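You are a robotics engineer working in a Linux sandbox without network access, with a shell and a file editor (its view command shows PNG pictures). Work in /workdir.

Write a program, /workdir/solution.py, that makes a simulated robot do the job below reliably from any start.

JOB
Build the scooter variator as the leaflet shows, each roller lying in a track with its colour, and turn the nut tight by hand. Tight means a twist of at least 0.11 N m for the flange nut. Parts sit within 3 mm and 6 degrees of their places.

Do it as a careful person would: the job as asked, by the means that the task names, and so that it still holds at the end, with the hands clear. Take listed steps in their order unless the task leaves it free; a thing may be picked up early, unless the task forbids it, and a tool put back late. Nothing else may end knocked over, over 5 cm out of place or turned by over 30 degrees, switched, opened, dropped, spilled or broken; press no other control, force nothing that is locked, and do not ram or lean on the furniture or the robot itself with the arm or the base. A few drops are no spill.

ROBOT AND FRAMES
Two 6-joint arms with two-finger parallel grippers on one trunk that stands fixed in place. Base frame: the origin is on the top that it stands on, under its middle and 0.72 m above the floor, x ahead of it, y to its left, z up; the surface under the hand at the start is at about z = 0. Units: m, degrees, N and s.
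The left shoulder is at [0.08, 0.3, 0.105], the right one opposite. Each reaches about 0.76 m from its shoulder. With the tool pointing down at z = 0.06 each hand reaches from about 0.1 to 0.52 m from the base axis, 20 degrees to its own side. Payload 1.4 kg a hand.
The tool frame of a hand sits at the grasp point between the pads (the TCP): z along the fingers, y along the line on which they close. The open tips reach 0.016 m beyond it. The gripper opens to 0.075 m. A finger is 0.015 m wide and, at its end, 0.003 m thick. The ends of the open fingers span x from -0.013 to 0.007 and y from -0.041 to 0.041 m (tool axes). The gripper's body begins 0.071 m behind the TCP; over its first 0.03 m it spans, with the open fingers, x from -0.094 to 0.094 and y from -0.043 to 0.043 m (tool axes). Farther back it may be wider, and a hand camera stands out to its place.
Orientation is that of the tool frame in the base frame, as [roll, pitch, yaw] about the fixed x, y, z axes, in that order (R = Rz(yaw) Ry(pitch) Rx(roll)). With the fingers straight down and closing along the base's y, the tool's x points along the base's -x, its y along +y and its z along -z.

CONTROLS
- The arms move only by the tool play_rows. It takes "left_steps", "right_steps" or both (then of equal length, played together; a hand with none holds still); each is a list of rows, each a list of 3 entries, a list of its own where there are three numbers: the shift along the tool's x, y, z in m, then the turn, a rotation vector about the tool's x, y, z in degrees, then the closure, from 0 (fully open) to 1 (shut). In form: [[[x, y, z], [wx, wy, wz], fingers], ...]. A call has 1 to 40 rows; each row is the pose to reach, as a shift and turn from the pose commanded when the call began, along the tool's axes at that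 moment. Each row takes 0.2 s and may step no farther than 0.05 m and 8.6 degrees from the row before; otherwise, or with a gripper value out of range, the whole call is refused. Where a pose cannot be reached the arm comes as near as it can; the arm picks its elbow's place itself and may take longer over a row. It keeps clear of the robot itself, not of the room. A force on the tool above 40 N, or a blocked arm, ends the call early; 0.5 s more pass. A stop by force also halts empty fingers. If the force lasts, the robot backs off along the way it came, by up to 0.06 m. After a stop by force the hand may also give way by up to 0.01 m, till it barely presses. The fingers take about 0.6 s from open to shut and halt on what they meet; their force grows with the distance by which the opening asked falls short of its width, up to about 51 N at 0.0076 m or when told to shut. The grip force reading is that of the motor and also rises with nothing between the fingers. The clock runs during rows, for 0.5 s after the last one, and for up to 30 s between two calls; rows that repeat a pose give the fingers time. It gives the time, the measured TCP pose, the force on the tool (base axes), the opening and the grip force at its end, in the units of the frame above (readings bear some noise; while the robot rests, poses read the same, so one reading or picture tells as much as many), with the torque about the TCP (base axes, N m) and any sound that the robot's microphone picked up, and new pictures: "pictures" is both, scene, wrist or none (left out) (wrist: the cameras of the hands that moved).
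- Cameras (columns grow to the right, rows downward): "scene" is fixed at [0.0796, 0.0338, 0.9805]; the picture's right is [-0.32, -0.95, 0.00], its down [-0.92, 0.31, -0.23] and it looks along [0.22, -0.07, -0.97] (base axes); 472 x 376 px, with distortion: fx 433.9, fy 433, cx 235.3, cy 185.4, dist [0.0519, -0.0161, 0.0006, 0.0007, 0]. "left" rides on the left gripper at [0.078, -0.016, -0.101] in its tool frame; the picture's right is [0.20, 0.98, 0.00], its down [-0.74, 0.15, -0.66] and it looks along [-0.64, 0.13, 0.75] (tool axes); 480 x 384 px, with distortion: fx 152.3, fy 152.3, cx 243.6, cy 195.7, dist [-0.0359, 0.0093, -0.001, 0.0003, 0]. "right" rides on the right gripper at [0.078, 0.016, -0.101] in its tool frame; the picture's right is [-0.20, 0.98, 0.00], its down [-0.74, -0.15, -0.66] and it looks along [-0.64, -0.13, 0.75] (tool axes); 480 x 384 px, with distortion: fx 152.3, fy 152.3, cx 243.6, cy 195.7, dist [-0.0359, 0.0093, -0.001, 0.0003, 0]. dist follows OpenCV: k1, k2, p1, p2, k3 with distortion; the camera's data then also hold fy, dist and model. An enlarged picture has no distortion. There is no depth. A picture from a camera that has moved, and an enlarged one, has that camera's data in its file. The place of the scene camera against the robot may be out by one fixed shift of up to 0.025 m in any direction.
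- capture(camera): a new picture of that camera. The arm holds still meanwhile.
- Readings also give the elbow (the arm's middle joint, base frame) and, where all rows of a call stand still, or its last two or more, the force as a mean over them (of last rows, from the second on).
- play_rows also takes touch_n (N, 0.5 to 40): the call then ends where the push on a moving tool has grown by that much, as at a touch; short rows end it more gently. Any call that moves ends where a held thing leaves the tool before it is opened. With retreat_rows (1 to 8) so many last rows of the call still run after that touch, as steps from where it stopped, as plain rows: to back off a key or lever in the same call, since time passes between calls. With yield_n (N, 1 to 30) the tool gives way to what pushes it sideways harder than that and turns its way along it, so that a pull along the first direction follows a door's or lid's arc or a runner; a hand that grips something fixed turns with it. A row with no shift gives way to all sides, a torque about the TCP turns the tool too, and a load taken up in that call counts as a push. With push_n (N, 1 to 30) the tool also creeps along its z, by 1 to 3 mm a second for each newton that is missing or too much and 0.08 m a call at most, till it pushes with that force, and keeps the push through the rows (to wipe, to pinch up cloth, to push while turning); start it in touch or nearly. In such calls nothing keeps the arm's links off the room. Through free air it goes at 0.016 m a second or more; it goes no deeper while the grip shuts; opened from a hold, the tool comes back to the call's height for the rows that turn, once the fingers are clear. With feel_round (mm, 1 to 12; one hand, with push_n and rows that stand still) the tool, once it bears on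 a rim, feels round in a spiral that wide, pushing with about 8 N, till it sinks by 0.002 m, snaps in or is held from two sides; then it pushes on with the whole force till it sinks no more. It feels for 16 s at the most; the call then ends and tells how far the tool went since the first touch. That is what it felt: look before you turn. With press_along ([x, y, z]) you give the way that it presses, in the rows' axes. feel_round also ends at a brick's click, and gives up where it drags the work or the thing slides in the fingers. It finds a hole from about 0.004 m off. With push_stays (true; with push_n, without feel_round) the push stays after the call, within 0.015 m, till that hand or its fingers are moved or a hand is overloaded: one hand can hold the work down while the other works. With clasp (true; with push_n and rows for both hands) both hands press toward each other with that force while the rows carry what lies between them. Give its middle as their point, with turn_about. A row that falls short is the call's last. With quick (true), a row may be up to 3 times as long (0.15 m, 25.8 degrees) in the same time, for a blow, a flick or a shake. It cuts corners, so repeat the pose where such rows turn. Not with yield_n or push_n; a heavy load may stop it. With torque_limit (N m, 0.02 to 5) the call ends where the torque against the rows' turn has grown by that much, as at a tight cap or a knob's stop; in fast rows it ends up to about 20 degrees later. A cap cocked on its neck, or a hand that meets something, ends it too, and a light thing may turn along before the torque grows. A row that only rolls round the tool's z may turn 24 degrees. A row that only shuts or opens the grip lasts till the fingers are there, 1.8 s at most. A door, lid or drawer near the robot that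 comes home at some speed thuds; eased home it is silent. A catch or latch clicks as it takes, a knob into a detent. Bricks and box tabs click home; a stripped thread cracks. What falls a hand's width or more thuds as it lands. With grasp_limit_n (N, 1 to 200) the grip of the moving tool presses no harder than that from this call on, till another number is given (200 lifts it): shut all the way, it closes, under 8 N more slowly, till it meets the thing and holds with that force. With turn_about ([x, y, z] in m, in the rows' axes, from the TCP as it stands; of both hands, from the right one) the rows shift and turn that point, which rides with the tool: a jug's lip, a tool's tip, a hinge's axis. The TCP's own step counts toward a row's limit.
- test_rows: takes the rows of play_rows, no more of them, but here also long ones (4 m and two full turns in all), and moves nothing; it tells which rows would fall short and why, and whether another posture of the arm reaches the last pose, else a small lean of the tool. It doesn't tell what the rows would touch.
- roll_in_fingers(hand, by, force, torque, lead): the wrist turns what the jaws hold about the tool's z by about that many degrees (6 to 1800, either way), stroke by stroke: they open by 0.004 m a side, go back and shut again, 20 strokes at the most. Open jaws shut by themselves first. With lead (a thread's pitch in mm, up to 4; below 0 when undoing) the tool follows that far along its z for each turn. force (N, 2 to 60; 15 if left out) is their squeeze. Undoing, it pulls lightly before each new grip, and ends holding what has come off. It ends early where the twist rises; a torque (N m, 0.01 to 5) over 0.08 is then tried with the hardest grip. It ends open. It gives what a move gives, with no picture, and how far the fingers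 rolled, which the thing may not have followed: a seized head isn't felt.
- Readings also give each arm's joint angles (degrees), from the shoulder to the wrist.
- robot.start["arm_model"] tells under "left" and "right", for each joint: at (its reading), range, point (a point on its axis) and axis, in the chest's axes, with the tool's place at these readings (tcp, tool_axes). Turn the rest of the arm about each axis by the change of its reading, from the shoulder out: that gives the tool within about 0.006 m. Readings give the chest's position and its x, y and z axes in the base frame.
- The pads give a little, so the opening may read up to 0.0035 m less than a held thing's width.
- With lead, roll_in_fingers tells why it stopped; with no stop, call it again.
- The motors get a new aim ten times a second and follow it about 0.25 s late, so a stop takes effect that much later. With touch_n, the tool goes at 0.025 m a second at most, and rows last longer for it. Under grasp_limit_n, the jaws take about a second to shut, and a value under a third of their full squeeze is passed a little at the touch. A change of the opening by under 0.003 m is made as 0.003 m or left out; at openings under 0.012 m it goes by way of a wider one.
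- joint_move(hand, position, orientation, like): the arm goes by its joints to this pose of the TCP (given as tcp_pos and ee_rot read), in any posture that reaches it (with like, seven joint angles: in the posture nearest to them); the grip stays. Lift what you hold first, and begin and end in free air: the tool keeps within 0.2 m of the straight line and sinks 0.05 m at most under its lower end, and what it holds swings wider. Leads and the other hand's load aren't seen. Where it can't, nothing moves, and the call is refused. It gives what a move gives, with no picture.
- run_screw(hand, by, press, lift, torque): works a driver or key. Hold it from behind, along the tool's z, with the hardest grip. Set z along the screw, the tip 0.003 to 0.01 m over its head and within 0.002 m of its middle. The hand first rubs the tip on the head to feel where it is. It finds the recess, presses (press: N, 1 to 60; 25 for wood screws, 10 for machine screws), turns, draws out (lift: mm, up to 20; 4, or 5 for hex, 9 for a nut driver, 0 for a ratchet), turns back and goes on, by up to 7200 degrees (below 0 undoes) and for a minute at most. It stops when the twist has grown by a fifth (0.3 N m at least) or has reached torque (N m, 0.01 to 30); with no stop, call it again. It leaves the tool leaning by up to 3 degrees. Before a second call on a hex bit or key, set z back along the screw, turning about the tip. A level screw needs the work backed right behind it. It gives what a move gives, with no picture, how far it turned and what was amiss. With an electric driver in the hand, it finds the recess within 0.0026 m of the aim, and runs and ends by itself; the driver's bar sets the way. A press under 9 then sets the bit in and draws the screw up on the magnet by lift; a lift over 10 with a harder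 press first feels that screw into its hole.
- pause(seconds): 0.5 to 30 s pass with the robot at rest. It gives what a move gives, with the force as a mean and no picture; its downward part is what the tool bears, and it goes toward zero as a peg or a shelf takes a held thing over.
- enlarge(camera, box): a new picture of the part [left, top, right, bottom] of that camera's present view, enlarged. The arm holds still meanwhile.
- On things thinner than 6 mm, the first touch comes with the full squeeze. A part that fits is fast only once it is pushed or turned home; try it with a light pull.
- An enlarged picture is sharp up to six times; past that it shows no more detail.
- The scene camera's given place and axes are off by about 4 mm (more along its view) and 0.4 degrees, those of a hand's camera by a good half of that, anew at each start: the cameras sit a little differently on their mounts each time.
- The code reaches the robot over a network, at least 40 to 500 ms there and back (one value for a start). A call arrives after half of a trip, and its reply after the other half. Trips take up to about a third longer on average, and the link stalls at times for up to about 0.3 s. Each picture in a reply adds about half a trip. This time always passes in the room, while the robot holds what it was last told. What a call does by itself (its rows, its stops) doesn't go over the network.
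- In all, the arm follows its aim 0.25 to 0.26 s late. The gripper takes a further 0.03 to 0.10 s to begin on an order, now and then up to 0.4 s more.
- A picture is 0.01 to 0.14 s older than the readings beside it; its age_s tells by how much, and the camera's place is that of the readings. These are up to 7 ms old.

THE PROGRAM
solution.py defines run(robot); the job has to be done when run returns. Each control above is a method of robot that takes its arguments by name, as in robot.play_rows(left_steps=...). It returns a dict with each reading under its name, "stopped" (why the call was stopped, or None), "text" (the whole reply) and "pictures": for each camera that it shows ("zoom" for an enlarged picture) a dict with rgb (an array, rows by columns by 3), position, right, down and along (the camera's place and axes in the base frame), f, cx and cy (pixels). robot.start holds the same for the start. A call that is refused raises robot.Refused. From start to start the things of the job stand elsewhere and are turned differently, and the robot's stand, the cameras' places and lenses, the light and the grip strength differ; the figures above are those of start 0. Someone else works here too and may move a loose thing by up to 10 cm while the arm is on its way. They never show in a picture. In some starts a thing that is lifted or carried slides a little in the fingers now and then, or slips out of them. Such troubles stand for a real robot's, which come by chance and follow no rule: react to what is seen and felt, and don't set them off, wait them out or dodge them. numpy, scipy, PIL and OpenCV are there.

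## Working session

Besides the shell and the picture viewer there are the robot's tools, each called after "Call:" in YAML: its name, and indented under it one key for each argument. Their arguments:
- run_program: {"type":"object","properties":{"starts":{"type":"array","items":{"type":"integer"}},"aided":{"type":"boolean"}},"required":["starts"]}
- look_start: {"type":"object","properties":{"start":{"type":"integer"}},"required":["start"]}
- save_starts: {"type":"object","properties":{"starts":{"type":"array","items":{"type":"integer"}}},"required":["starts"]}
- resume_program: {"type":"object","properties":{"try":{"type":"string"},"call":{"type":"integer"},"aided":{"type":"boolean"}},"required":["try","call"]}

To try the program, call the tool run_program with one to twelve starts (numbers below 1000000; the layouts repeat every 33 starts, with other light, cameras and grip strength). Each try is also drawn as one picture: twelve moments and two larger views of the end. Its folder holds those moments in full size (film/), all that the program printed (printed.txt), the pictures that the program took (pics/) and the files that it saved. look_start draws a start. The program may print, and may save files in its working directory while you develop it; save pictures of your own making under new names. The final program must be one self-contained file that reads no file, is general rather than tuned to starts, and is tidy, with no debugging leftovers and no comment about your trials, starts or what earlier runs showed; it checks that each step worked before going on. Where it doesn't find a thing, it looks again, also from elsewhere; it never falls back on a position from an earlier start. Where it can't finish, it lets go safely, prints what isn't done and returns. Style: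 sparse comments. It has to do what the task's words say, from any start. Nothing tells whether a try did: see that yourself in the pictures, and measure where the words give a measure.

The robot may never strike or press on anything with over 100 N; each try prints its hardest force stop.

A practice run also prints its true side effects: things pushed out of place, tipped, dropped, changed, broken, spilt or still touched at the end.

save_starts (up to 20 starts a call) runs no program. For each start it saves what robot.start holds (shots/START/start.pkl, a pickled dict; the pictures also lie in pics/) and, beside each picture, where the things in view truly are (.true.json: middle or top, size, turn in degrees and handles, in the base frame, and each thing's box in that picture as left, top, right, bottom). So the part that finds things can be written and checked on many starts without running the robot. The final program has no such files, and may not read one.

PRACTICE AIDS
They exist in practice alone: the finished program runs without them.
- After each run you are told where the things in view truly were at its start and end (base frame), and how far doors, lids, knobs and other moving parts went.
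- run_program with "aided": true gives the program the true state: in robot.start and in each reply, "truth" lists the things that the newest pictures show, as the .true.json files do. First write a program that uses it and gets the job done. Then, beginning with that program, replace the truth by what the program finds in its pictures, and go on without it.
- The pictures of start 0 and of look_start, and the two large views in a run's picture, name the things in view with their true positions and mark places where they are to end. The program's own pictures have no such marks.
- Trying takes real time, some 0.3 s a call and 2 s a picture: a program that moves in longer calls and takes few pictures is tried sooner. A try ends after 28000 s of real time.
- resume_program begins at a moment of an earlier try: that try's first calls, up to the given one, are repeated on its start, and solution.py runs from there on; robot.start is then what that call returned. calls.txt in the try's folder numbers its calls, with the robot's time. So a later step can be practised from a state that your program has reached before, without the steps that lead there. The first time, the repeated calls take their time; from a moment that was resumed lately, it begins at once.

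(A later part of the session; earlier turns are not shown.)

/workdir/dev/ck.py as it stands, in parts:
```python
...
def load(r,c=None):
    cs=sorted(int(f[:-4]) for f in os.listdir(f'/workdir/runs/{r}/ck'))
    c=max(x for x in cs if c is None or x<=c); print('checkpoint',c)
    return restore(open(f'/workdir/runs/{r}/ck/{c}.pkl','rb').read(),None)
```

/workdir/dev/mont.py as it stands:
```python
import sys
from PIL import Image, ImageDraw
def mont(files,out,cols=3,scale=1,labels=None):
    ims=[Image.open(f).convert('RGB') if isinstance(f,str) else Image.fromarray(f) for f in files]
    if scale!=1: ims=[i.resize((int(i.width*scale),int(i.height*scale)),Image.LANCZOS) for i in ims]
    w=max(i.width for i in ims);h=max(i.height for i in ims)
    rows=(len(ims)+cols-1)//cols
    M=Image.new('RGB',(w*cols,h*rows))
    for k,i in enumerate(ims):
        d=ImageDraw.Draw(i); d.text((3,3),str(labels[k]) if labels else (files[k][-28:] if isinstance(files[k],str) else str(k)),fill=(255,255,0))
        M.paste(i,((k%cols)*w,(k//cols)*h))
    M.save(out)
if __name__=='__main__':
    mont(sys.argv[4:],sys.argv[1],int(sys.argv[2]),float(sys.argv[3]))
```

```bash
cd /workdir && cat src/20_vision.py src/33_eye.py src/12_solid.py; cat dev/wrap.py; cat dev/ck.py; cat dev/sb.sh; cat mkr.sh; cat dev/ed.py
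```

```text
# ---------------------------------------------------------------- pictures

class Picture:
    """An undistorted picture. Points are given in its camera's frame."""

    def __init__(self, data):
        self.focal = np.array([data["f"], data.get("fy", data["f"])], float)
        self.centre = np.array([data["cx"], data["cy"]], float)
        self.stated = pose(rigid([data["right"], data["down"], data["along"]]), data["position"])
        rgb = np.ascontiguousarray(data["rgb"], np.uint8)
        if data.get("dist") is not None:
            K = np.array([[self.focal[0], 0, self.centre[0]], [0, self.focal[1], self.centre[1]], [0, 0, 1]])
            grid = cv2.initUndistortRectifyMap(K, np.array(data["dist"], float), None, K, rgb.shape[1::-1], cv2.CV_32FC1)
            rgb = cv2.remap(rgb, *grid, cv2.INTER_CUBIC, borderMode=cv2.BORDER_REPLICATE)
        self.size = np.array(rgb.shape[1::-1])
        self.rgb = cv2.GaussianBlur(rgb.astype(np.float32), (0, 0), 0.8)
        self.slopes = [cv2.Sobel(self.rgb, -1, 1 - i, i, scale=1 / 8) for i in (0, 1)]
        self.grain = max(0.25, float(np.percentile(norm(self.slopes[0]), 40)))

    def project(self, points):
        return points[..., :2] / np.maximum(points[..., 2:], 1e-4) * self.focal + self.centre

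    def rays(self, pixels):
        xy = (np.asarray(pixels, float) - self.centre) / self.focal
        return np.concatenate([xy, np.ones_like(xy[..., :1])], -1)

    def inside(self, pixels, margin=3):
        return ((pixels > margin) & (pixels < self.size - 1 - margin)).all(-1)

    @staticmethod
    def sample(image, pixels):
        grid = pixels.reshape(len(pixels), -1, 2).astype(np.float32)
        values = cv2.remap(image, grid[..., 0], grid[..., 1], cv2.INTER_LINEAR, borderMode=cv2.BORDER_REPLICATE)
        return values.reshape(pixels.shape[:-1] + image.shape[2:])

    def colours(self, points):
        return self.sample(self.rgb, self.project(points))

    def outline(self, shape, T, blockers=()):
        """The visible edge points of a shape at T, with their normals in the picture."""
        eye = inverse(T)[:3, 3]
        points, tangents = shape.edges(eye)
        seen = apply(T, points)
        pixels = self.project(seen)
        along = self.project(seen + 0.1 * MM * tangents @ T[:3, :3].T) - pixels
        keep = self.inside(pixels) & (seen[:, 2] > 0.02) & (norm(along) * seen[:, 2] > 0.025 * MM * self.focal[0])
        keep[keep] = ~shape.hides(eye, points[keep], -0.2 * MM)
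        for other, U, grow in blockers:
            back = inverse(U)
            keep[keep] = ~other.hides(back[:3, 3], apply(back, seen[keep]), grow)
        return points[keep], unit(along[keep])[:, ::-1] * [1, -1]

    def contrast(self, shape, T):
        """The share of a shape's silhouette along which it differs from what lies around."""
        seen = apply(T, shape.edges(inverse(T)[:3, 3])[0])
        corners = cv2.convexHull(self.project(seen).astype(np.float32))[:, 0]
        corners = np.vstack([corners, corners[:1]])
        run = np.r_[0, norm(np.diff(corners, axis=0)).cumsum()]
        rim = np.stack([np.interp(np.linspace(0, run[-1], 48, endpoint=False), run, c) for c in corners.T], -1)
        out = unit(rim - rim.mean(0)) * max(2, 1.8 * MM * self.focal[0] / seen[:, 2].mean())
        inner, outer = (np.log(self.sample(self.rgb, rim + k * out) + 6) for k in (-1, 1.5))
        return (norm(inner - outer) > 0.2).mean()

    def crossings(self, pixels, normals, reach):
        """Offsets and strengths of the three best edges across each normal."""
        offsets = np.arange(-np.ceil(reach) - 1, np.ceil(reach) + 1.1, 0.5)
        beside = normals[:, None, None, ::-1] * [1, -1] * np.array([-2.0, 0, 2])[:, None]
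        grid = pixels[:, None, None] + offsets[:, None, None] * normals[:, None, None] + beside
        gx, gy = (self.sample(g, grid).mean(2) for g in self.slopes)
        nx, ny = normals[:, 0, None, None], normals[:, 1, None, None]
        across, along = norm(gx * nx + gy * ny), norm(gx * ny - gy * nx)
        a, b, c = across[:, :-2], across[:, 1:-1], across[:, 2:]
        peak = (b > a) & (b >= c) & (b > 2.2 * self.grain) & (b > 1.8 * along[:, 1:-1])
        where = offsets[1:-1] + 0.25 * (a - c) / np.minimum(a - 2 * b + c, -1e-6) * peak
        strength = np.where(peak, b / self.grain, 0)
        best = np.argsort(-strength, 1)[:, :3]
        return np.take_along_axis(where, best, 1), np.take_along_axis(strength, best, 1)

    def match(self, shape, T, blockers, reach):
        """Rows of a least-squares fit: slopes by the pose, offsets of the nearest edges, weights."""
        points, normals = self.outline(shape, T, blockers)
        if not len(points):
            return np.zeros((0, 6)), np.zeros(0), np.zeros(0)
        seen = apply(T, points)
        where, strength = self.crossings(self.project(seen), normals, reach)
        worth = np.minimum(1, strength / 10) * np.minimum(1, 3 * strength / (strength[:, :1] + 1e-9))
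        worth *= np.clip(1 - (where / (reach + 0.5)) ** 2, 0, 1) ** 2
        pick = np.arange(len(points)), worth.argmax(1)
        n = normals * self.focal / seen[:, 2:]
        slope = np.c_[n, -(n * seen[:, :2]).sum(1) / seen[:, 2]] @ T[:3, :3]
        return np.c_[slope, np.cross(points, slope)], where[pick], worth[pick]


class Fit:
    """A shape's pose in the camera's frame, refined on the edges in the pictures."""

    def __init__(self, pictures, shape, start, prior, covariance, blockers=(), reach=6):
        known, T = np.linalg.inv(covariance), start
        for r in [reach] * 3 + [max(2.5, reach / 2)] * 3 + [2.5] * 2 + [1.5] * 2:
            rows = [p.match(shape, T, blockers, r) for p in pictures]
            J, offset, weight = (np.concatenate(c) for c in zip(*rows))
            # Errors along an edge go together, so many points count for little more than few.
            scaled = weight * min(1, 40 / (weight.sum() + 1e-9)) / 0.35 ** 2
            self.information = J.T @ (J * scaled[:, None])
            pull = J.T @ (scaled * offset) + known @ between(T, prior)
            T = T @ motion(np.linalg.solve(self.information + known, pull))
        self.pose, self.covariance = T, np.linalg.inv(self.information + known)
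        self.count = int(((weight > 0.1) & (np.abs(offset) < 1)).sum())
        self.share = self.count / max(len(offset), 12)
        self.merit = self.count - 0.45 * max(len(offset), 12)

    def weight(self, noise):
        """What the fit tells, given errors of that covariance which more edges would not reduce."""
        return self.information @ np.linalg.inv(np.eye(6) + noise @ self.information)

    def fused(self, prior, covariance, radius):
        """The likeliest pose of a thing of that radius; its apparent size says little about how far off it is."""
        sight = np.r_[inverse(self.pose)[:3, 3] * 0.1 * MM / radius, 0, 0, 0]
        weight = self.weight(spread(0.15, 0.2 * MM / radius / DEG) + np.outer(sight, sight))
        return prior @ motion(np.linalg.solve(weight + np.linalg.inv(covariance), weight @ between(prior, self.pose)))


def search(picture, shape, poses, reach, blockers=()):
    """Slides each pose across the picture by up to reach; gives (score, slid pose, pose), the best first."""
    results, channels = [], {}
    for T in poses:
        points, normals = picture.outline(shape, T, blockers)
        if len(points) < 12:
            continue
        some = np.linspace(0, len(points) - 1, min(len(points), 160)).astype(int)
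        seen, normals = apply(T, points[some]), normals[some]
        depth = np.median(seen[:, 2])
        n = int(min(reach / depth * picture.focal[0], 300) / 2) + 1
        bins = np.round(np.arctan2(normals[:, 1], normals[:, 0]) / np.pi * 8).astype(int) % 8
        total = np.zeros((2 * n + 1, 2 * n + 1), np.float32)
        for (u, v), k in zip(np.round(picture.project(seen) / 2).astype(int), bins):
            if (k, n) not in channels:
                channels[k, n] = np.pad(edge_channel(picture, k), n)
            total += channels[k, n][v:v + 2 * n + 1, u:u + 2 * n + 1]
        v, u = np.unravel_index(total.argmax(), total.shape)
        slide = 2 * np.array([u - n, v - n]) / picture.focal * depth
        results.append((total[v, u] / max(len(seen), 30), shift(*slide) @ T, T))
    return sorted(results, key=lambda r: -r[0])


def edge_channel(picture, k):
    """Half-size map of how well edges with the k-th of eight directions show."""
    store = picture.__dict__.setdefault("channels", {})
    if k not in store:
        c, s = np.cos(k * np.pi / 8), np.sin(k * np.pi / 8)
        gx, gy = picture.slopes
        clear = norm(gx * c + gy * s) - 1.5 * norm(gx * s - gy * c) - 1.5 * picture.grain
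        clear = np.clip(clear / (5 * picture.grain), 0, 1).astype(np.float32)
        store[k] = cv2.GaussianBlur(cv2.dilate(clear, np.ones((3, 3))), (0, 0), 1.5)[::2, ::2]
    return store[k]




# ---------------------------------------------------------------- cameras

class Eye:
    """A camera whose true pose the calibration learns."""
    NOISE = spread(0.35, 0.1)

    def __init__(self, robot, name, calibration):
        self.robot, self.name, self.calibration = robot, name, calibration
        self.lens = Picture(robot.start["pictures"][name])

    def blockers(self):
        return []

    def capture(self):
        return Picture(self.robot.capture(camera=self.name)["pictures"][self.name])

    def zoom(self, point, radius):
        seen, size = apply(inverse(self.camera()), point), self.lens.size
        half = size / 2 * np.clip(radius * norm(seen) / seen[2] ** 2 * self.lens.focal[1] / (size[1] / 2), 1 / 6, 1)
        centre = np.clip(self.lens.project(seen), half, size - half)
        box = np.round([centre - half, centre + half]).astype(int).ravel().tolist()
        return Picture(self.robot.enlarge(camera=self.name, box=box)["pictures"]["zoom"])

    def onto(self, point, height):
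        """Where the line of sight through a point meets that height."""
        eye = self.camera()[:3, 3]
        return eye + (point - eye) * (height - eye[2]) / (point[2] - eye[2])

    def doubt(self, T):
        """How unsure the camera's own pose makes a thing at T."""
        seen, covariance = self.calibration.expect(lambda state: inverse(self.camera(state)) @ T)
        carry = adjoint(inverse(seen))
        return covariance + carry @ self.NOISE @ carry.T

    def locate(self, picture, shape, groups, reach, tries=2, free=False):
        """Fits a shape near the likeliest poses of each group; unless free, at their height and tilt.

        Gives the best fit, with its place in the base frame."""
        camera, blockers, middle = self.camera(), self.blockers(), shape.points.mean(0)
        slack = spread([10, 10, 6], 12) if free else spread([10, 10, 0.3], [0.3, 0.3, 10])

        def levelled(seen, start):
            T = camera @ seen
            rot = turn(Z, rotvec(T @ inverse(start))[2] / DEG) @ pose(start[:3, :3])
            return shift(*self.onto(apply(T, middle), apply(start, middle)[2]) - apply(rot, middle)) @ rot

        fits = []
        for _, seen, start in [r for poses in groups for r in search(picture, shape, inverse(camera) @ poses, reach, blockers)[:tries]]:
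            start = camera @ start
            for _, seen, _ in search(picture, shape, [inverse(camera) @ levelled(seen, start)], reach / 2, blockers):
                T = levelled(seen, start)
                carry, seen = adjoint(pose(T[:3, :3].T)), inverse(camera) @ T
                fit = Fit([picture], shape, seen, seen, self.doubt(T) + carry @ slack @ carry.T, blockers)
                fit.place = camera @ fit.pose if free else levelled(fit.pose, start)
                fits.append(fit)
        return max(fits, key=lambda fit: fit.merit, default=None)


class SceneCamera(Eye):
    NOISE = spread(1, 0.05)

    def __init__(self, robot, calibration):
        super().__init__(robot, "scene", calibration)
        self.slot = calibration.enrol(np.r_[[12 * MM] * 3, [0.4 * DEG] * 3])

    def camera(self, state=None):
        return self.lens.stated @ motion((self.calibration.state if state is None else state)[self.slot])
class Solid:
    """An obstacle: a prism whose plan is a rectangle with a round margin, or only its wall. Sizes in mm."""

    def __init__(self, T, z0, z1, radius=0.0, half=(0, 0), wall=None):
        self.pose, self.back, self.sizes = T, inverse(T), (z0, z1, radius, half, wall)

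    def moved(self, T):
        return Solid(T @ self.pose, *self.sizes)

    def distance(self, points):
        z0, z1, radius, half, wall = self.sizes
        p = apply(self.back, points) / MM
        x, y = np.abs(p[..., 0]) - half[0], np.abs(p[..., 1]) - half[1]
        side = np.hypot(x.clip(0), y.clip(0)) + np.maximum(x, y).clip(None, 0) - radius
        if wall:
            side = np.maximum(side, -side - wall)
        end = np.maximum(z0 - p[..., 2], p[..., 2] - z1)
        return (np.hypot(side.clip(0), end.clip(0)) + np.maximum(side, end).clip(None, 0)) * MM




# ======== development only
import pickle, time, os
np.set_printoptions(precision=2, suppress=True, linewidth=170)
_Fit = Fit.__init__
FITS = []
def _overlay(pic, shape, T, bl, label):
    P, N = pic.outline(shape, T, bl)
    im = ((pic.rgb / 255).clip(0, 1) ** .7 * 255).astype(np.uint8)
    if len(P):
        uv = pic.project(apply(T, P)); _, o, w = pic.match(shape, T, bl, 1.5)
        for p, oo, ww in zip(uv, o, w):
            cv2.circle(im, tuple(np.round(p * 16).astype(int)), 9, (255, 255, 0) if ww > .1 and abs(oo) < 1 else (255, 0, 255), -1, cv2.LINE_AA, 4)
    im = np.ascontiguousarray(im[::-1, ::-1]); cv2.putText(im, label, (3, 14), 0, .5, (255, 255, 255), 1)
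    return im
def _init(self, pictures, shape, start, prior, covariance, blockers=(), reach=6):
    _Fit(self, pictures, shape, start, prior, covariance, blockers, reach)
    name = next((k.name for k in STOCK if k.shape is shape), 'fixture' if shape is FIXTURE else 'other')
    self.n = len(FITS); FITS.append(name)
    os.makedirs('fits', exist_ok=True)
    cv2.imwrite(f'fits/{self.n:03d}.jpg', _overlay(pictures[0], shape, self.pose, blockers, f'{self.n} {name} {self.share:.2f} {self.count}')[..., ::-1])
    LOG.append(f'fit {self.n} {name} share {self.share:.2f} n {self.count} moved {between(prior, self.pose) * np.r_[[1e3] * 3, [1 / DEG] * 3]}')
Fit.__init__ = _init
class _Log(list):
    def append(self, s):
        with open('log.txt', 'a') as f: f.write(s + '\n')
LOG = _Log()
def dbg(*a): LOG.append(' '.join(str(x) for x in a))
def mmdeg(s): return np.asarray(s) * np.r_[[1e3] * 3, [1 / DEG] * 3]
NCALL = [0]
class _P(pickle.Pickler):
    def persistent_id(self, o):
        if isinstance(o, _Robot): return 'robot'
        if isinstance(o, Kind): return o.name
        if isinstance(o, (Chart, Picture)) and getattr(o, 'keep', 0) == 0 and isinstance(o, Chart): return 'none'
    def reducer_override(self, o):
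        if type(o).__name__ in globals() and type(o) is globals()[type(o).__name__] and hasattr(o, '__dict__') and not isinstance(o, (type, Rotation)):
            d = {k: v for k, v in o.__dict__.items() if k not in ('wide', 'channels', 'rgb', 'slopes')}
            return dict, ({'__cls': type(o).__name__},), None, None, iter(d.items())
        return NotImplemented
def restore(blob, robot):
    import io
    class U(pickle.Unpickler):
        def persistent_load(self, n): return robot if n == 'robot' else None if n == 'none' else next(k for k in STOCK if k.name == n)
    memo = {}
    def back(o):
        if isinstance(o, dict) and '__cls' in o:
            if id(o) not in memo:
                memo[id(o)] = n = object.__new__(globals()[o['__cls']]); n.__dict__.update({k: back(v) for k, v in o.items() if k != '__cls'})
            return memo[id(o)]
        if isinstance(o, (list, tuple)):
            if id(o) not in memo: memo[id(o)] = type(o)(back(v) for v in o)
            return memo[id(o)]
        return o
    raw = U(io.BytesIO(blob)).load()
    return back(raw)
def checkpoint(builder):
    os.makedirs('ck', exist_ok=True)
    with open(f'ck/{NCALL[0]}.pkl', 'wb') as f: _P(f).dump(builder)
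    dbg('CHECK calls', NCALL[0], 'built', len(builder.room.built), 'cpu', round(time.process_time()))
class _Robot:
    def __init__(self, robot): self._r = robot; self.start = robot.start; self.Refused = robot.Refused
    def __getattr__(self, name):
        f = getattr(self._r, name)
        def call(**k):
            r = f(**k); NCALL[0] += 1
            if r.get('stopped') or 'sound' in str(list(r)) or name == 'roll_in_fingers': dbg('CALL', NCALL[0], name, r.get('stopped'), '|', r['text'][:200 + 900 * (name == 'roll_in_fingers')].replace('\n', ' '), [(a, b) for a, b in r.items() if 'sound' in a])
            return r
        return call
_run = run
def run(robot):
    try: _run(_Robot(robot))
    except Exception as e:
        import traceback; dbg(traceback.format_exc()); print('FAILED', repr(e)); robot.pause(seconds=3); robot.capture(camera='scene')
exec(open('/workdir/dev/lib.py').read())
import os,time
run=None
_w=open('/workdir/dev/wrap.py').read().replace('Fit.__init__ = _init','')
exec(_w[:_w.index('_run = run')])
def dbg(*a): print(*a)
def load(r,c=None):
    cs=sorted(int(f[:-4]) for f in os.listdir(f'/workdir/runs/{r}/ck'))
    c=max(x for x in cs if c is None or x<=c); print('checkpoint',c)
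    return restore(open(f'/workdir/runs/{r}/ck/{c}.pkl','rb').read(),None)
#!/bin/bash
# sb.sh RUNDIR [before]
grep -v '^fit\|^ident\|^CHECK\|^twist\|^stroke' runs/$1/log.txt | cut -c1-${3:-170} | grep -B${2:-4} 'SETBACK\|SLID\|BLOCKED\|NOT HOME\|Traceback\|RELAY'
#!/bin/bash
# mkr.sh RUN CALL exp.py : exp.py defines go(B, robot)
cd /workdir; (cat src/*.py dev/wrap.py $3; echo; echo "import base64,zlib"; python -c "
import base64,zlib;print('BLOB=zlib.decompress(base64.b64decode(%r))'%base64.b64encode(zlib.compress(open('runs/$1/ck/$2.pkl','rb').read())))"
echo "def _run(robot): NCALL[0]=$2; go(restore(BLOB,robot),robot)") > solution.py; python -c "import ast;ast.parse(open('/workdir/solution.py').read())"; ls -la solution.py
def sub(p,a,b):
    p='/workdir/src/'+p; s=open(p).read(); assert s.count(a)==1,(p,s.count(a),a); open(p,'w').write(s.replace(a,b))
def span(p,a,b,new):
    """replace from marker a up to (not including) marker b"""
    p='/workdir/src/'+p; s=open(p).read(); i=s.index(a); j=s.index(b,i) if b else len(s); open(p,'w').write(s[:i]+new+s[j:])
```

```bash
cd /workdir && grep -v '^fit\|^twist\|^stroke' runs/028_start22/log.txt | cut -c1-190 | head -120; ls runs/028_start22 runs/028_start22/ck
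```

```text
ident scene red roller 0.74 contrast 1.00 tilt 0.0 [225.8  170.2   19.15]
ident scene red roller 0.76 contrast 1.00 tilt 0.0 [231.45 116.27  19.15]
ident scene red roller 0.76 contrast 1.00 tilt 0.0 [220.02 224.15  19.15]
ident scene green roller 0.75 contrast 1.00 tilt 0.0 [314.94 188.16  19.15]
ident scene green roller 0.69 contrast 1.00 tilt 0.0 [337.48 250.49   8.95]
ident scene sleeve 0.84 contrast 0.52 tilt 0.0 [  -2.91 -172.66   19.6 ]
ident scene spacer 0.89 contrast 1.00 tilt 0.0 [  64.72 -121.16    4.  ]
ident scene slide piece 0.82 contrast 0.98 tilt 0.0 [ 138.21 -373.61    8.5 ]
ident scene slide piece 0.50 contrast 0.85 tilt 0.0 [115.47 -95.6    8.5 ]
ident right ramp plate 0.94 contrast 0.90 tilt 0.0 [ 302.6  -308.25    7.15]
ident right nut 0.88 contrast 1.00 tilt 0.0 [ 273.05 -116.19    6.  ]
ident right slide piece 0.89 contrast 1.00 tilt 0.0 [342.19  29.53   8.5 ]
ident right slide piece 0.80 contrast 1.00 tilt 0.0 [365.3 -27.7   8.5]
ident right green roller 0.67 contrast 0.85 tilt 0.0 [315.58 163.35  19.15]
ident right sleeve 0.79 contrast 0.65 tilt 0.0 [  10.16 -150.92   19.6 ]
dots [  8.93 -11.    11.   -11.    11.    -8.76] []
CHECK calls 105 built 0 cpu 41
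plan sleeve 2.1 right lean 10.0 tilt 0.0
table sleeve 0.79/73 0.79/62
   moved [-0.92  1.03 -0.    0.   -0.   -0.02] contrast 0.54 tilt 0.0 [   9.23 -149.89   19.6 ]
table sleeve 0.84/85 0.84/73
   moved [-0.09  0.02  0.   -0.    0.   -0.01] contrast 0.48 tilt 0.0 [   9.14 -149.87   19.6 ]
pick sleeve right short 0.1 [ 0.58  0.13 -0.22 -0.07 -0.13  0.08]
load sleeve 0.84 136 0 depth 0.49 astray 0.30 raw [-0.53  0.08  0.51  0.01 -0.38 -0.01] fused [-0.4   0.05  0.27 -0.04 -0.41  0.01] w 20.1
load sleeve 0.73 117 0 depth -0.06 astray 0.08 raw [-0.09  0.03  0.21  0.21  0.2  -0.04] fused [ 0.05 -0.01 -0.01  0.06  0.19 -0.01] w 20.1
CHECK calls 122 built 0 cpu 43
load sleeve 0.83 133 0 depth -0.01 astray 0.04 raw [-0.13  0.04  0.24  0.08  0.11 -0.02] fused [ 0.01  0.02  0.02  0.    0.1  -0.  ] w 20.1
aim sleeve [-0.59  1.27 -5.81] [ 0.12 -0.08 -0.02] [64. 15. -9. 77.  3.  3.]
load sleeve 0.83 134 0 depth -0.06 astray 0.02 raw [-0.11  0.04  0.18  0.09  0.03 -0.02] fused [ 0.01  0.01 -0.01  0.01  0.03 -0.  ] w 20.1
aim sleeve [-0.5   0.41  0.01] [ 0.1  -0.14 -0.02] [64. 15. -7. 76.  3.  3.]
entered sleeve -1.5 [  0.11   0.68 -64.47] [  0.32  -0.34 -66.01]
lowered sleeve -2.1 [-1.62  0.43 -1.9 ] [-1.19  0.48 -1.02]
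seated sleeve 0.95 76 [ 0.4   0.15 -0.53  0.04 -0.15  0.  ] [ 0.4   0.15 22.27] tilt 0.2
CHECK calls 154 built 1 cpu 46
plan red roller 1.5 left lean 0.0 tilt 0.0
table red roller 0.64/24
   moved [-0.15  1.87 -5.36  4.33  0.    0.83] contrast 0.83 tilt 4.0 [231.12 118.12  13.78]
CHECK calls 159 built 1 cpu 49
plan red roller 1.5 left lean 0.0 tilt 0.0
table red roller
SETBACK the red roller is not where it was call 162 tip [226.85 169.15  52.47] fixture [205.66   5.39]
ident scene red roller 0.71 contrast 1.00 tilt 0.0 [225.74 170.16  19.15]
seated red roller 0.41 16 [  0.25  -0.17   0.21   5.8    0.06 -12.46] [21.96 12.48 53.21] tilt 5.8
seated red roller 0.47 14 [ 1.46  1.22 -0.34  3.63 -0.02 -0.34] [-1.22 26.46 52.66] tilt 3.6
seated red roller 0.3 48 [-1.09 -0.51  1.8  -1.21  0.   -3.82] [-20.45  12.4   54.8 ] tilt 1.2
seated red roller 0.24 42 [ 0.1   0.74  0.02  3.26 -0.01 -1.93] [-21.37 -13.19  53.02] tilt 3.3
seated red roller 0.16 29 [ 0.74  0.65  0.92  5.35  0.   -2.24] [  0.65 -25.74  53.92] tilt 5.4
seated red roller 0.78 75 [-1.07  0.96 -0.19 -7.64 -0.   -0.24] [ 21.2  -11.13  52.81] tilt 7.6
seated red roller 0.76 76 [-0.83  1.06 -0.08 -7.98 -0.   -0.16] [20.41 13.   52.92] tilt 8.0
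seated red roller 0.39 21 [-3.08 -0.18  0.04  5.77 -0.   -4.5 ] [ 0.18 21.92 53.04] tilt 5.8
seated red roller 0.36 14 [ 1.57 -1.7   0.44  2.63 -0.02 -3.73] [-22.16  14.76  53.44] tilt 2.6
seated red roller 0.27 45 [-1.48 -0.79  1.4  -4.64  0.01  2.32] [-20.76 -11.07  54.4 ] tilt 4.6
seated red roller 0.25 45 [ 0.01  1.31 -0.41  1.82 -0.   -2.08] [  1.31 -25.01  52.59] tilt 1.8
seated red roller 0.2 29 [ -1.61  -1.95  -0.62  -1.45   0.01 -13.44] [ 19.28 -13.38  52.38] tilt 1.4
seated red roller 0.32 18 [-4.68 -2.94 -1.44 -3.61  0.01  1.56] [19.06  7.62 51.56] tilt 3.6
seated red roller 0.67 67 [  1.1    1.1   -0.23 -16.4    0.01  -0.29] [-1.1  26.1  52.77] tilt 16.4
seated red roller 0.19 28 [-2.35  0.22 -0.28  1.8   0.   -0.04] [-19.72  11.14  52.72] tilt 1.8
seated red roller 0.13 20 [ 2.58  0.92 -0.31  8.29  0.03  3.14] [-23.42 -14.58  52.69] tilt 8.3
seated red roller 0.22 41 [-0.89  0.05  0.36 -2.6  -0.01  2.09] [  0.05 -24.11  53.36] tilt 2.6
seated red roller 0.29 15 [ 2.69  0.67  0.33 -3.82 -0.01  5.23] [ 24.32 -13.26  53.33] tilt 3.8
ident right red roller 0.69 contrast 1.00 tilt 0.0 [244.63 141.14  19.15]
CHECK calls 212 built 1 cpu 66
plan red roller 1.5 left lean 0.0 tilt 0.0
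table red roller
SETBACK the red roller is not where it was call 217 tip [219.99 225.71  53.69] fixture [205.56   5.02]
ident scene red roller 0.74 contrast 1.00 tilt 0.0 [225.78 170.2   19.15]
ident scene red roller 0.76 contrast 1.00 tilt 0.0 [220.02 224.15  19.15]
seated red roller 0.51 21 [-1.19  1.08 -0.62  9.67 -0.05 10.82] [20.08 12.84 52.38] tilt 9.7
seated red roller 0.41 13 [ 1.49  0.09 -0.02  0.22 -0.    0.54] [-0.09 26.49 52.98] tilt 0.2
seated red roller 0.28 46 [-1.25 -0.46  1.75 -0.5   0.   -4.84] [-20.34  12.27  54.75] tilt 0.5
seated red roller 0.28 49 [-0.08  0.2   0.62  1.6  -0.01 -4.2 ] [-21.48 -12.63  53.62] tilt 1.6
seated red roller 0.13 19 [ -2.24  -1.95  -0.64  -8.36   0.01 -11.58] [ -1.95 -22.76  52.36] tilt 8.3
seated red roller 0.76 74 [-0.91  0.93 -0.17 -7.64 -0.   -0.14] [ 21.33 -11.25  52.83] tilt 7.6
seated red roller 0.68 50 [-1.2   1.1  -0.1  -7.77  0.   -0.01] [20.06 12.85 52.9 ] tilt 7.8
seated red roller 0.54 22 [-0.41  0.16 -0.55 -4.23  0.01 18.67] [-0.16 24.59 52.45] tilt 4.2
seated red roller 0.45 9 [ 1.87 -1.28  0.45  2.35 -0.   -2.13] [-22.63  14.54  53.45] tilt 2.4
seated red roller 0.27 48 [-1.7  -0.87  0.8  -9.28  0.02  5.47] [-20.61 -10.9   53.8 ] tilt 9.3
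seated red roller 0.24 40 [ 0.24  0.18  0.02  0.5  -0.   -1.25] [  0.18 -25.24  53.02] tilt 0.5
seated red roller 0.18 25 [-2.82 -2.05 -0.87 -2.45 -0.02 -8.33] [ 18.18 -12.87  52.13] tilt 2.5
seated red roller 0.37 26 [ 4.35  1.15  0.47 -1.17  0.01 -3.15] [24.84 15.67 53.47] tilt 1.2
seated red roller 0.69 66 [ -0.46   1.09  -0.36 -16.17   0.01  -0.47] [-1.09 24.54 52.64] tilt 16.2
seated red roller 0.17 24 [ 1.51  0.94 -0.6   4.16 -0.01 -6.68] [-23.43  12.44  52.4 ] tilt 4.2
seated red roller 0.16 28 [-2.55 -1.72 -0.41 -1.8  -0.   -1.69] [-20.3   -9.74  52.59] tilt 1.8
seated red roller 0.2 32 [ 2.19 -0.44 -0.36 -6.34 -0.01  2.81] [ -0.44 -27.19  52.64] tilt 6.3
seated red roller 0.28 20 [ 2.76  0.07 -0.09  0.61  0.01  5.74] [ 24.08 -13.82  52.91] tilt 0.6
ident right red roller 0.72 contrast 1.00 tilt 0.0 [236.89 191.22  19.15]
CHECK calls 268 built 1 cpu 83
plan red roller 1.5 left lean 0.0 tilt 0.0
table red roller 0.83/67 0.82/56
   moved [ 5.51  8.12 -0.   -0.   -0.    0.56] contrast 1.00 tilt 0.0 [241.52 199.88  19.15]
table red roller 0.87/71 0.87/60
   moved [ 0.04  0.01  0.   -0.    0.    0.13] contrast 1.00 tilt 0.0 [241.56 199.89  19.15]
pick red roller left short -0.3 [-0.33 -0.24  0.26  0.13 -0.03  0.08]
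load red roller 0.79 50 0 depth 0.39 astray 0.28 raw [-0.48  0.01  1.11 -0.18 -0.15 -0.16] fused [-0.04 -0.05  0.46 -0.01 -0.01 -0.01] w 12.9
load red roller 0.72 42 0 depth 0.68 astray 0.08 raw [-0.87  0.14  1.15 -0.16 -0.27 -0.05] fused [-0.18 -0.01  0.15 -0.01 -0.02 -0.  ] w 12.9
CHECK calls 288 built 1 cpu 86
load red roller 0.67 43 0 depth 0.12 astray 0.07 raw [-0.5   0.03  0.75 -0.02 -0.06  0.25] fused [-0.04 -0.04  0.1   0.   -0.    0.02] w 12.9
aim red roller [ -0.37  -1.19 -12.89] [ 0.16 -0.   -0.37] [-68.  14.   7.  72.   1.  81.]
load red roller 0.66 42 0 depth 0.02 astray 0.10 raw [-0.49 -0.03  0.64 -0.05  0.02  0.57] fused [-0.1  -0.07  0.08  0.   -0.01  0.04] w 12.9
aim red roller [ 0.45 -0.31  0.08] [ 0.02 -0.   -0.15] [-68.  14.   9.  69.   1.  81.]
entered red roller 1.5 [-0.27 -0.11 -4.99] [ 0.02 -0.13  3.99]
lowered red roller -0.4 [-0.32  0.08 -3.12] [-0.49 -0.08  8.49]
seated red roller 0.82 124 [ 0.4   0.36  0.26 -0.69  0.    0.52] [21.82 13.02 53.26] tilt 0.7
CHECK calls 312 built 2 cpu 88
plan red roller 1.9 left lean 0.0 tilt 0.0
table red roller 0.82/63 0.82/54
   moved [ 3.31  2.4   0.    0.   -0.    0.03] contrast 1.00 tilt 0.0 [247.66 143.89  19.15]
table red roller 0.82/64 0.76/46
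   moved [ 0.04  1.42  0.    0.   -0.    0.15] contrast 1.00 tilt 0.0 [247.53 145.3   19.15]
pick red roller left short -0.6 [ 0.19  0.33  0.6  -0.11 -0.14  0.18]
load red roller 0.8 55 0 depth 0.19 astray 0.64 raw [ 0.21 -0.1   0.79 -0.07  0.05 -0.2 ] fused [ 0.38 -0.08  0.52 -0.    0.02 -0.02] w 13.1
load red roller 0.83 60 0 depth -0.66 astray 0.19 raw [ 0.04 -0.08 -0.39 -0.12  0.08 -0.08] fused [-0.08 -0.04 -0.21 -0.01 -0.   -0.01] w 13.1
CHECK calls 329 built 2 cpu 91
load red roller 0.77 51 0 depth 0.23 astray 0.10 raw [-0.38  0.    0.4   0.06 -0.15  0.04] fused [-0.14 -0.03  0.06  0.01 -0.01  0.  ] w 12.9
aim red roller [  0.52   0.51 -13.17] [-0.13  0.   -0.05] [-62.  17.   2.  73.   1. -33.]
load red roller 0.77 51 0 depth 0.07 astray 0.13 raw [-0.32  0.03  0.24  0.08 -0.11 -0.17] fused [-0.13 -0.01 -0.03  0.01 -0.01 -0.01] w 12.9
aim red roller [0.07 0.35 0.08] [-0.12  0.    0.08] [-62.  17.   5.  70.   1. -33.]
entered red roller 0.5 [-0.06  0.13 -3.97] [ 0.28 -1.69  4.41]
lowered red roller 0.4 [ 0.35  0.34 -3.86] [-0.04  0.09  5.91]
seated red roller 0.82 134 [-0.57  0.16  0.29 -0.26  0.    0.54] [-21.24  12.08  53.29] tilt 0.3
runs/028_start22:
calls.txt
ck
film
film.png
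fits
log.txt
pics
printed.txt
solution.py

runs/028_start22/ck:
105.pkl
122.pkl
154.pkl
159.pkl
212.pkl
268.pkl
288.pkl
312.pkl
329.pkl
354.pkl
359.pkl
362.pkl
365.pkl
368.pkl
371.pkl
373.pkl
375.pkl
376.pkl
377.pkl
378.pkl
379.pkl
380.pkl
381.pkl
```

```bash
cd /workdir && cat exp/reach.py; cat dev/offline.py | head -60; cat dev/fitbefore.py
```

```text
__name__='x'
exec(open('/workdir/dev/offline.py').read())
FX=pickle.load(open('/workdir/exp/fixtures.pkl','rb')); FX[2]=shift(.31,.05)
def world(s,seed):
    r=R(); r.start=pickle.load(open(f'/workdir/shots/{s}/start.pkl','rb'))
    S=Builder(r); rng=np.random.default_rng(seed*100+s)
    for a in S.arms:
        a.q=a.aim=a.rest
        if seed: S.calibration.state[a.slot]=rng.normal(0,1,24)*Linkage.DOUBT*np.r_[[.7]*6,[.3]*6,[.3]*12]
    S.first_fixture=S.room.fixture=shift(*FX[s][:2,3]); S.dots=np.array([1,-1]*3)
    S.bare=(GRID[...,0]>-.05)&(GRID[...,0]<.6)&(abs(GRID[...,1])<.5)
    for t in truth(s):
        if t['name'] in NAMES:
            k=NAMES[t['name']]; p=Part(k,shift(*t['centre'][:2],GROOVE*(k in ROLLERS))@turn(Z,t['yaw'])@k.lies[0][0]); S.book(p)
        if t['name']=='leaflet': S.room.leaflet=shift(*t['centre'][:2])@turn(Z,t['yaw']+90)@shift(-.066)
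    return S
if len(sys.argv)>1:
  for s in eval(sys.argv[1]):
    for seed in eval(sys.argv[2]):
        S=world(s,seed); out=[]; t0=time.time()
        for k in STOCK:
            onward={a:S.seat_costs(a,k,k.grips[0].holds)[1].min(0) for a in S.arms}
            for p in sorted([p for p in S.room.loose if p.kind is k],key=lambda p:S.direct(p,onward).cost):
                w=S.direct(p,onward)
                if w.cost>7:
                    v=S.relay(p,onward); out.append('%s(%.0f,%.0f) %.1f/%.1f'%(k.name,*p.middle()[:2]*1e3,w.cost,v.cost))
                S.room.loose.remove(p)
        if out: print(s,seed,'; '.join(out),'[%.0fs]'%(time.time()-t0),flush=True)
exec(open('/workdir/dev/lib.py').read())
import time
def dbg(*a): pass
NAMES={'long steel sleeve':SLEEVE,'red roller':RED,'green roller':GREEN,'notched ramp plate':PLATE,'white slide piece':PIECE,'short black spacer':SPACER,'flange nut':NUT}
class R: pass
def truth(s):
    out={}
    for f in glob.glob(f'/workdir/shots/{s}/pics/*.true.json'):
        for t in json.load(open(f))['things']: out[(t['name'],tuple(t['centre']))]=t
    return list(out.values())
if __name__=='__main__':
    for s in range(33): print(s,len([t for t in truth(s) if t['name'] in NAMES]),end='; ')
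import sys,re
sys.path.insert(0,'/workdir/dev')
from mont import mont
# fitbefore.py out cols scale run:pattern[:max] ...   best fit of the group just before each matching line
files=[]
for spec in sys.argv[4:]:
    run,pat,*n=spec.split(':'); got=[]; group=[]
    for l in open(f'/workdir/runs/{run}/log.txt'):
        m=re.match(r'fit (\d+) (.*) share ([\d.]+)',l)
        if m:
            if group and group[-1][2]!=m[2]: group=[]
            group.append((float(m[3]),int(m[1]),m[2])); group=group[-3:]
        elif re.search(pat,l) and group: got.append(f'/workdir/runs/{run}/fits/{max(group)[1]:03d}.jpg')
    files+=got[:int(n[0])] if n else got
mont(files,sys.argv[1],int(sys.argv[2]),float(sys.argv[3]),labels=['']*len(files))
```

```bash
cd /workdir && ls runs/028_start22/pics | head -30; grep -n '^fit' runs/028_start22/log.txt | head -30
```

```text
000_left.json
000_left.png
000_right.json
000_right.png
000_scene.json
000_scene.png
006_zoom.json
006_zoom.png
008_zoom.json
008_zoom.png
014_zoom.json
014_zoom.png
016_zoom.json
016_zoom.png
022_scene.json
022_scene.png
024_right.json
024_right.png
025_zoom.json
025_zoom.png
027_zoom.json
027_zoom.png
028_zoom.json
028_zoom.png
030_zoom.json
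030_zoom.png
033_right.json
033_right.png
034_zoom.json
034_zoom.png
1:fit 0 other share 0.95 n 162 moved [-3.64  1.41 -1.44 -0.11 -0.13 -0.06]
2:fit 1 other share 0.95 n 195 moved [ 0.13  0.   -0.57 -0.   -0.14  0.08]
3:fit 2 other share 0.98 n 168 moved [ 0.   -1.24 -1.32 -0.03 -0.13  0.21]
4:fit 3 other share 0.98 n 205 moved [-0.2  -0.18  0.35 -0.01 -0.02 -0.03]
5:fit 4 fixture share 0.33 n 495 moved [ 3.05  1.62 -3.03 -0.56 -1.54 -0.2 ]
6:fit 5 fixture share 0.29 n 438 moved [ 1.6   4.34 -4.6   0.64  0.08 -0.61]
7:fit 6 fixture share 0.27 n 408 moved [ 2.53  2.25 -2.06 -0.21 -1.67  1.51]
8:fit 7 fixture share 0.32 n 485 moved [ 1.85 -5.72 -5.17 -2.12  0.6  -1.41]
9:fit 8 fixture share 0.31 n 473 moved [-5.66  1.17 -5.03  1.35  1.44 -1.03]
10:fit 9 fixture share 0.30 n 465 moved [-4.96  1.69 -3.55  1.39  1.39  2.41]
11:fit 10 fixture share 0.16 n 206 moved [-2.69 -0.81 -7.21  1.52 -1.76 -0.58]
12:fit 11 fixture share 0.17 n 201 moved [-4.46 11.55  3.45  8.74  1.63  0.53]
13:fit 12 fixture share 0.14 n 187 moved [-4.8   2.48 -7.72 -4.55  2.39  2.46]
14:fit 13 fixture share 0.15 n 189 moved [ 1.07  0.79 -9.2   6.17  0.79 -2.69]
15:fit 14 fixture share 0.13 n 172 moved [-1.33 -0.42 -3.4   1.96 -1.72 -1.33]
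16:fit 15 fixture share 0.13 n 146 moved [ 2.2  14.19 11.32  7.6   2.   -1.14]
17:fit 16 fixture share 0.22 n 191 moved [-4.07 10.98 -4.34  2.95  0.29  0.77]
18:fit 17 fixture share 0.18 n 166 moved [-8.64 -0.37 -2.37  0.19  0.62  0.63]
19:fit 18 fixture share 0.24 n 166 moved [ 0.38 11.67  5.    2.34 -0.82  0.8 ]
20:fit 19 fixture share 0.27 n 166 moved [-1.88 -7.36  4.1  -0.7   2.14  2.2 ]
21:fit 20 fixture share 0.28 n 189 moved [ 1.56  7.67  2.93  2.37 -1.76  1.04]
22:fit 21 fixture share 0.22 n 201 moved [ 1.22  0.28 -0.81  1.58  0.61  2.28]
23:fit 22 fixture share 0.18 n 239 moved [ 5.8   2.34  2.68  1.67 -1.69  0.1 ]
24:fit 23 fixture share 0.13 n 180 moved [-11.59  16.79  -9.69  -1.36  -1.19  -0.21]
25:fit 24 fixture share 0.17 n 221 moved [ 0.94 14.34 -5.75 -0.86  0.39 -0.51]
26:fit 25 fixture share 0.17 n 217 moved [-3.09 21.49 -9.55 -0.59  1.86  2.15]
27:fit 26 fixture share 0.15 n 199 moved [ 4.4  -7.59  0.62 -2.88 -1.22 -1.53]
28:fit 27 fixture share 0.17 n 225 moved [-11.99  -3.33   3.03  -0.14   2.57   1.72]
29:fit 28 fixture share 0.10 n 161 moved [ 0.52  0.4  -0.54 -0.29  0.22  1.63]
30:fit 29 fixture share 0.11 n 179 moved [-0.02 -0.87  2.42  0.06 -0.33 -0.23]
```

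View /workdir/runs/028_start22/pics/022_scene.png

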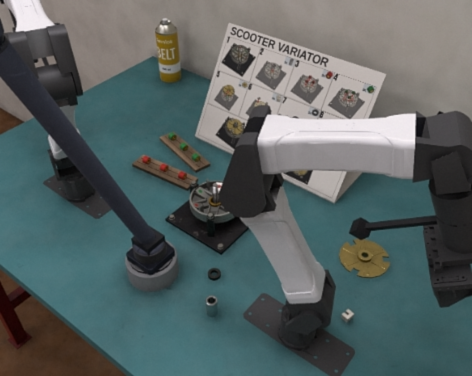

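```bash
cd /workdir && for r in runs/02[4-8]_start*; do echo $r $(awk '/^fit/ && $3=="fixture"{n++; if($5>0.5){print n, $5; exit}}' $r/log.txt) $(ls $r/pics | grep -m3 -E '^02[3-9]_(right|left)\.png'); done
```

```text
runs/024_start15
runs/025_start15
runs/026_start15
runs/027_start15
runs/028_start10 1 0.84 027_left.png
runs/028_start15 1 0.93 027_left.png
runs/028_start16 1 0.87 027_left.png
runs/028_start19 1 0.80 027_left.png
runs/028_start22 43 0.65 024_right.png
runs/028_start23 1 0.89 028_left.png
runs/028_start27 1 0.88 027_left.png
runs/028_start28 1 0.86 027_left.pngawk: fatal: cannot open file `runs/027_start15/log.txt' for reading: No such file or directory
```

```bash
cd /workdir && ls shots | sort -n | tr '\n' ' '; python - <<'E'
import pickle,numpy as np,os
np.set_printoptions(precision=2,suppress=True)
for s in sorted(int(x) for x in os.listdir('shots')):
    st=pickle.load(open(f'shots/{s}/start.pkl','rb')); p=st['pictures']['scene']
    print(s,np.array(p['position']),np.array(p['along']),round(p['f']),end=' | ' if s%2==0 else '\n')
E
```

```text
0 1 2 3 4 5 6 7 8 9 10 11 12 13 14 15 16 17 18 19 20 21 22 23 24 25 26 27 28 29 30 31 32 0 [0.08 0.03 0.98] [ 0.22 -0.07 -0.97] 434 | 1 [-0.03 -0.14  0.94] [ 0.31  0.24 -0.92] 453
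2 [ 0.01 -0.22  1.19] [ 0.18 -0.04 -0.98] 359 | 3 [0.04 0.   1.  ] [ 0.22  0.01 -0.98] 440
4 [-0.06 -0.09  1.09] [ 0.37  0.1  -0.92] 503 | 5 [ 0.05 -0.14  0.99] [ 0.23  0.24 -0.94] 434
6 [ 0.06 -0.04  1.08] [ 0.18  0.03 -0.98] 503 | 7 [-0.03  0.12  1.1 ] [ 0.22 -0.18 -0.96] 473
8 [-0.12 -0.05  0.99] [ 0.42  0.09 -0.9 ] 503 | 9 [-0.03 -0.05  1.  ] [ 0.25 -0.   -0.97] 401
10 [-0.2   0.39  0.81] [ 0.43 -0.59 -0.68] 485 | 11 [0.03 0.1  1.02] [ 0.33 -0.21 -0.92] 472
12 [-0.   -0.09  1.04] [ 0.24  0.03 -0.97] 435 | 13 [ 0.04 -0.16  0.99] [ 0.2   0.3  -0.93] 503
14 [0.09 0.1  1.11] [ 0.13 -0.02 -0.99] 396 | 15 [-0.16 -0.15  0.99] [ 0.45  0.12 -0.89] 503
16 [ 0.01 -0.12  1.05] [ 0.22  0.2  -0.96] 461 | 17 [0.02 0.04 1.03] [ 0.2  -0.   -0.98] 401
18 [ 0.13 -0.16  1.  ] [ 0.18  0.22 -0.96] 496 | 19 [-0.57 -0.75  0.52] [ 0.68  0.67 -0.3 ] 503
20 [-0.15  0.29  0.89] [ 0.39 -0.34 -0.85] 441 | 21 [-0.24 -0.45  0.66] [ 0.62  0.49 -0.61] 461
22 [-0.39 -0.53  0.8 ] [ 0.58  0.46 -0.67] 503 | 23 [0.07 0.09 1.05] [ 0.15 -0.21 -0.97] 432
24 [ 0.   -0.04  1.04] [ 0.29  0.08 -0.95] 503 | 25 [-0.03  0.01  1.03] [ 0.27 -0.01 -0.96] 425
26 [-0.07 -0.04  1.03] [ 0.37  0.04 -0.93] 503 | 27 [ 0.06 -0.04  1.04] [ 0.22  0.14 -0.97] 439
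28 [ 0.   -0.14  1.08] [ 0.28  0.13 -0.95] 503 | 29 [0.02 0.88 0.45] [ 0.26 -0.87 -0.42] 490
30 [0.05 0.04 1.  ] [ 0.2  -0.03 -0.98] 473 | 31 [ 0.05 -0.08  1.01] [ 0.17  0.08 -0.98] 448
32 [-0.03 -0.19  0.97] [ 0.3   0.28 -0.91] 441 | 
```

Call:
save_starts:
  starts: [33,34,55,88,121,48,81,61,94,35,36,37]

```text
shots/33: start.pkl, pics/000_scene.true.json, pics/000_right.true.json, pics/000_left.true.json
shots/34: start.pkl, pics/000_scene.true.json, pics/000_right.true.json, pics/000_left.true.json
shots/55: start.pkl, pics/000_scene.true.json, pics/000_right.true.json, pics/000_left.true.json
shots/88: start.pkl, pics/000_scene.true.json, pics/000_right.true.json, pics/000_left.true.json
shots/121: start.pkl, pics/000_scene.true.json, pics/000_right.true.json, pics/000_left.true.json
shots/48: start.pkl, pics/000_scene.true.json, pics/000_right.true.json, pics/000_left.true.json
shots/81: start.pkl, pics/000_scene.true.json, pics/000_right.true.json, pics/000_left.true.json
shots/61: start.pkl, pics/000_scene.true.json, pics/000_right.true.json, pics/000_left.true.json
shots/94: start.pkl, pics/000_scene.true.json, pics/000_right.true.json, pics/000_left.true.json
shots/35: start.pkl, pics/000_scene.true.json, pics/000_right.true.json, pics/000_left.true.json
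shots/36: start.pkl, pics/000_scene.true.json, pics/000_right.true.json, pics/000_left.true.json
shots/37: start.pkl, pics/000_scene.true.json, pics/000_right.true.json, pics/000_left.true.json
```

```bash
cd /workdir && python - <<'E'
import pickle,numpy as np,os,json,glob
np.set_printoptions(precision=2,suppress=True)
def tr(s):
    out={}
    for f in glob.glob(f'/workdir/shots/{s}/pics/*.true.json'):
        for t in json.load(open(f))['things']: out[t['name']]=t['centre']
    return out
for s in [0,33,1,34,22,55,88,121,15,48,81,28,61,94,2,35,3,36,4,37]:
    st=pickle.load(open(f'shots/{s}/start.pkl','rb')); p=st['pictures']['scene']; t=tr(s)
    print(s,np.array(p['position']),np.array(p['along']),round(p['f']),[ (k[:8],np.round(t[k][:2],3).tolist()) for k in ('notched ramp plate','flange nut','leaflet') if k in t])
E
```

```text
0 [0.08 0.03 0.98] [ 0.22 -0.07 -0.97] 434 [('notched ', [0.375, -0.215]), ('flange n', [0.168, -0.154])]
33 [0.01 0.09 0.95] [ 0.29 -0.14 -0.95] 442 [('notched ', [0.375, -0.215]), ('flange n', [0.168, -0.154])]
1 [-0.03 -0.14  0.94] [ 0.31  0.24 -0.92] 453 [('notched ', [0.323, -0.174]), ('flange n', [0.102, -0.022]), ('leaflet', [0.619, 0.005])]
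34 [ 0.12 -0.03  0.99] [ 0.16  0.04 -0.99] 413 [('notched ', [0.323, -0.174]), ('flange n', [0.102, -0.022]), ('leaflet', [0.619, 0.005])]
22 [-0.39 -0.53  0.8 ] [ 0.58  0.46 -0.67] 503 [('notched ', [0.289, -0.313]), ('flange n', [0.263, -0.121])]
55 [-0.34  0.42  0.86] [ 0.44 -0.52 -0.73] 486 [('notched ', [0.289, -0.313]), ('flange n', [0.263, -0.121]), ('leaflet', [0.486, 0.026])]
88 [-0.18 -0.51  0.93] [ 0.33  0.47 -0.82] 484 [('notched ', [0.289, -0.313]), ('flange n', [0.263, -0.121])]
121 [-0.13  0.13  1.07] [ 0.28 -0.21 -0.94] 503 [('notched ', [0.289, -0.313]), ('flange n', [0.263, -0.121]), ('leaflet', [0.486, 0.026])]
15 [-0.16 -0.15  0.99] [ 0.45  0.12 -0.89] 503 [('notched ', [0.328, -0.263]), ('flange n', [0.114, -0.233]), ('leaflet', [0.554, -0.097])]
48 [ 0.02 -0.17  1.03] [ 0.21  0.21 -0.96] 448 [('notched ', [0.328, -0.263]), ('flange n', [0.114, -0.233]), ('leaflet', [0.554, -0.097])]
81 [ 0.04 -0.09  1.05] [ 0.17  0.07 -0.98] 455 [('notched ', [0.328, -0.263]), ('flange n', [0.114, -0.233]), ('leaflet', [0.554, -0.097])]
28 [ 0.   -0.14  1.08] [ 0.28  0.13 -0.95] 503 [('notched ', [0.404, -0.385]), ('flange n', [0.13, -0.207]), ('leaflet', [0.622, -0.077])]
61 [0.04 0.17 1.06] [ 0.22 -0.19 -0.96] 414 [('notched ', [0.404, -0.385]), ('flange n', [0.13, -0.207])]
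94 [ 0.03 -0.21  1.08] [ 0.27  0.16 -0.95] 478 [('notched ', [0.404, -0.385]), ('flange n', [0.13, -0.207]), ('leaflet', [0.622, -0.077])]
2 [ 0.01 -0.22  1.19] [ 0.18 -0.04 -0.98] 359 [('notched ', [0.306, -0.637]), ('flange n', [0.184, -0.424]), ('leaflet', [0.601, -0.361])]
35 [-0.17 -0.2   1.14] [ 0.35 -0.07 -0.94] 356 [('notched ', [0.306, -0.637]), ('flange n', [0.184, -0.424]), ('leaflet', [0.601, -0.361])]
3 [0.04 0.   1.  ] [ 0.22  0.01 -0.98] 440 [('notched ', [0.342, -0.273]), ('flange n', [0.375, -0.117]), ('leaflet', [0.605, -0.027])]
36 [ 0.09 -0.07  1.01] [ 0.18  0.04 -0.98] 455 [('notched ', [0.342, -0.273]), ('flange n', [0.375, -0.117]), ('leaflet', [0.605, -0.027])]
4 [-0.06 -0.09  1.09] [ 0.37  0.1  -0.92] 503 [('notched ', [0.422, -0.292]), ('flange n', [0.231, -0.328]), ('leaflet', [0.614, 0.068])]
37 [-0.02 -0.09  1.1 ] [ 0.26  0.13 -0.96] 463 [('notched ', [0.422, -0.292]), ('flange n', [0.231, -0.328]), ('leaflet', [0.614, 0.068])]
```

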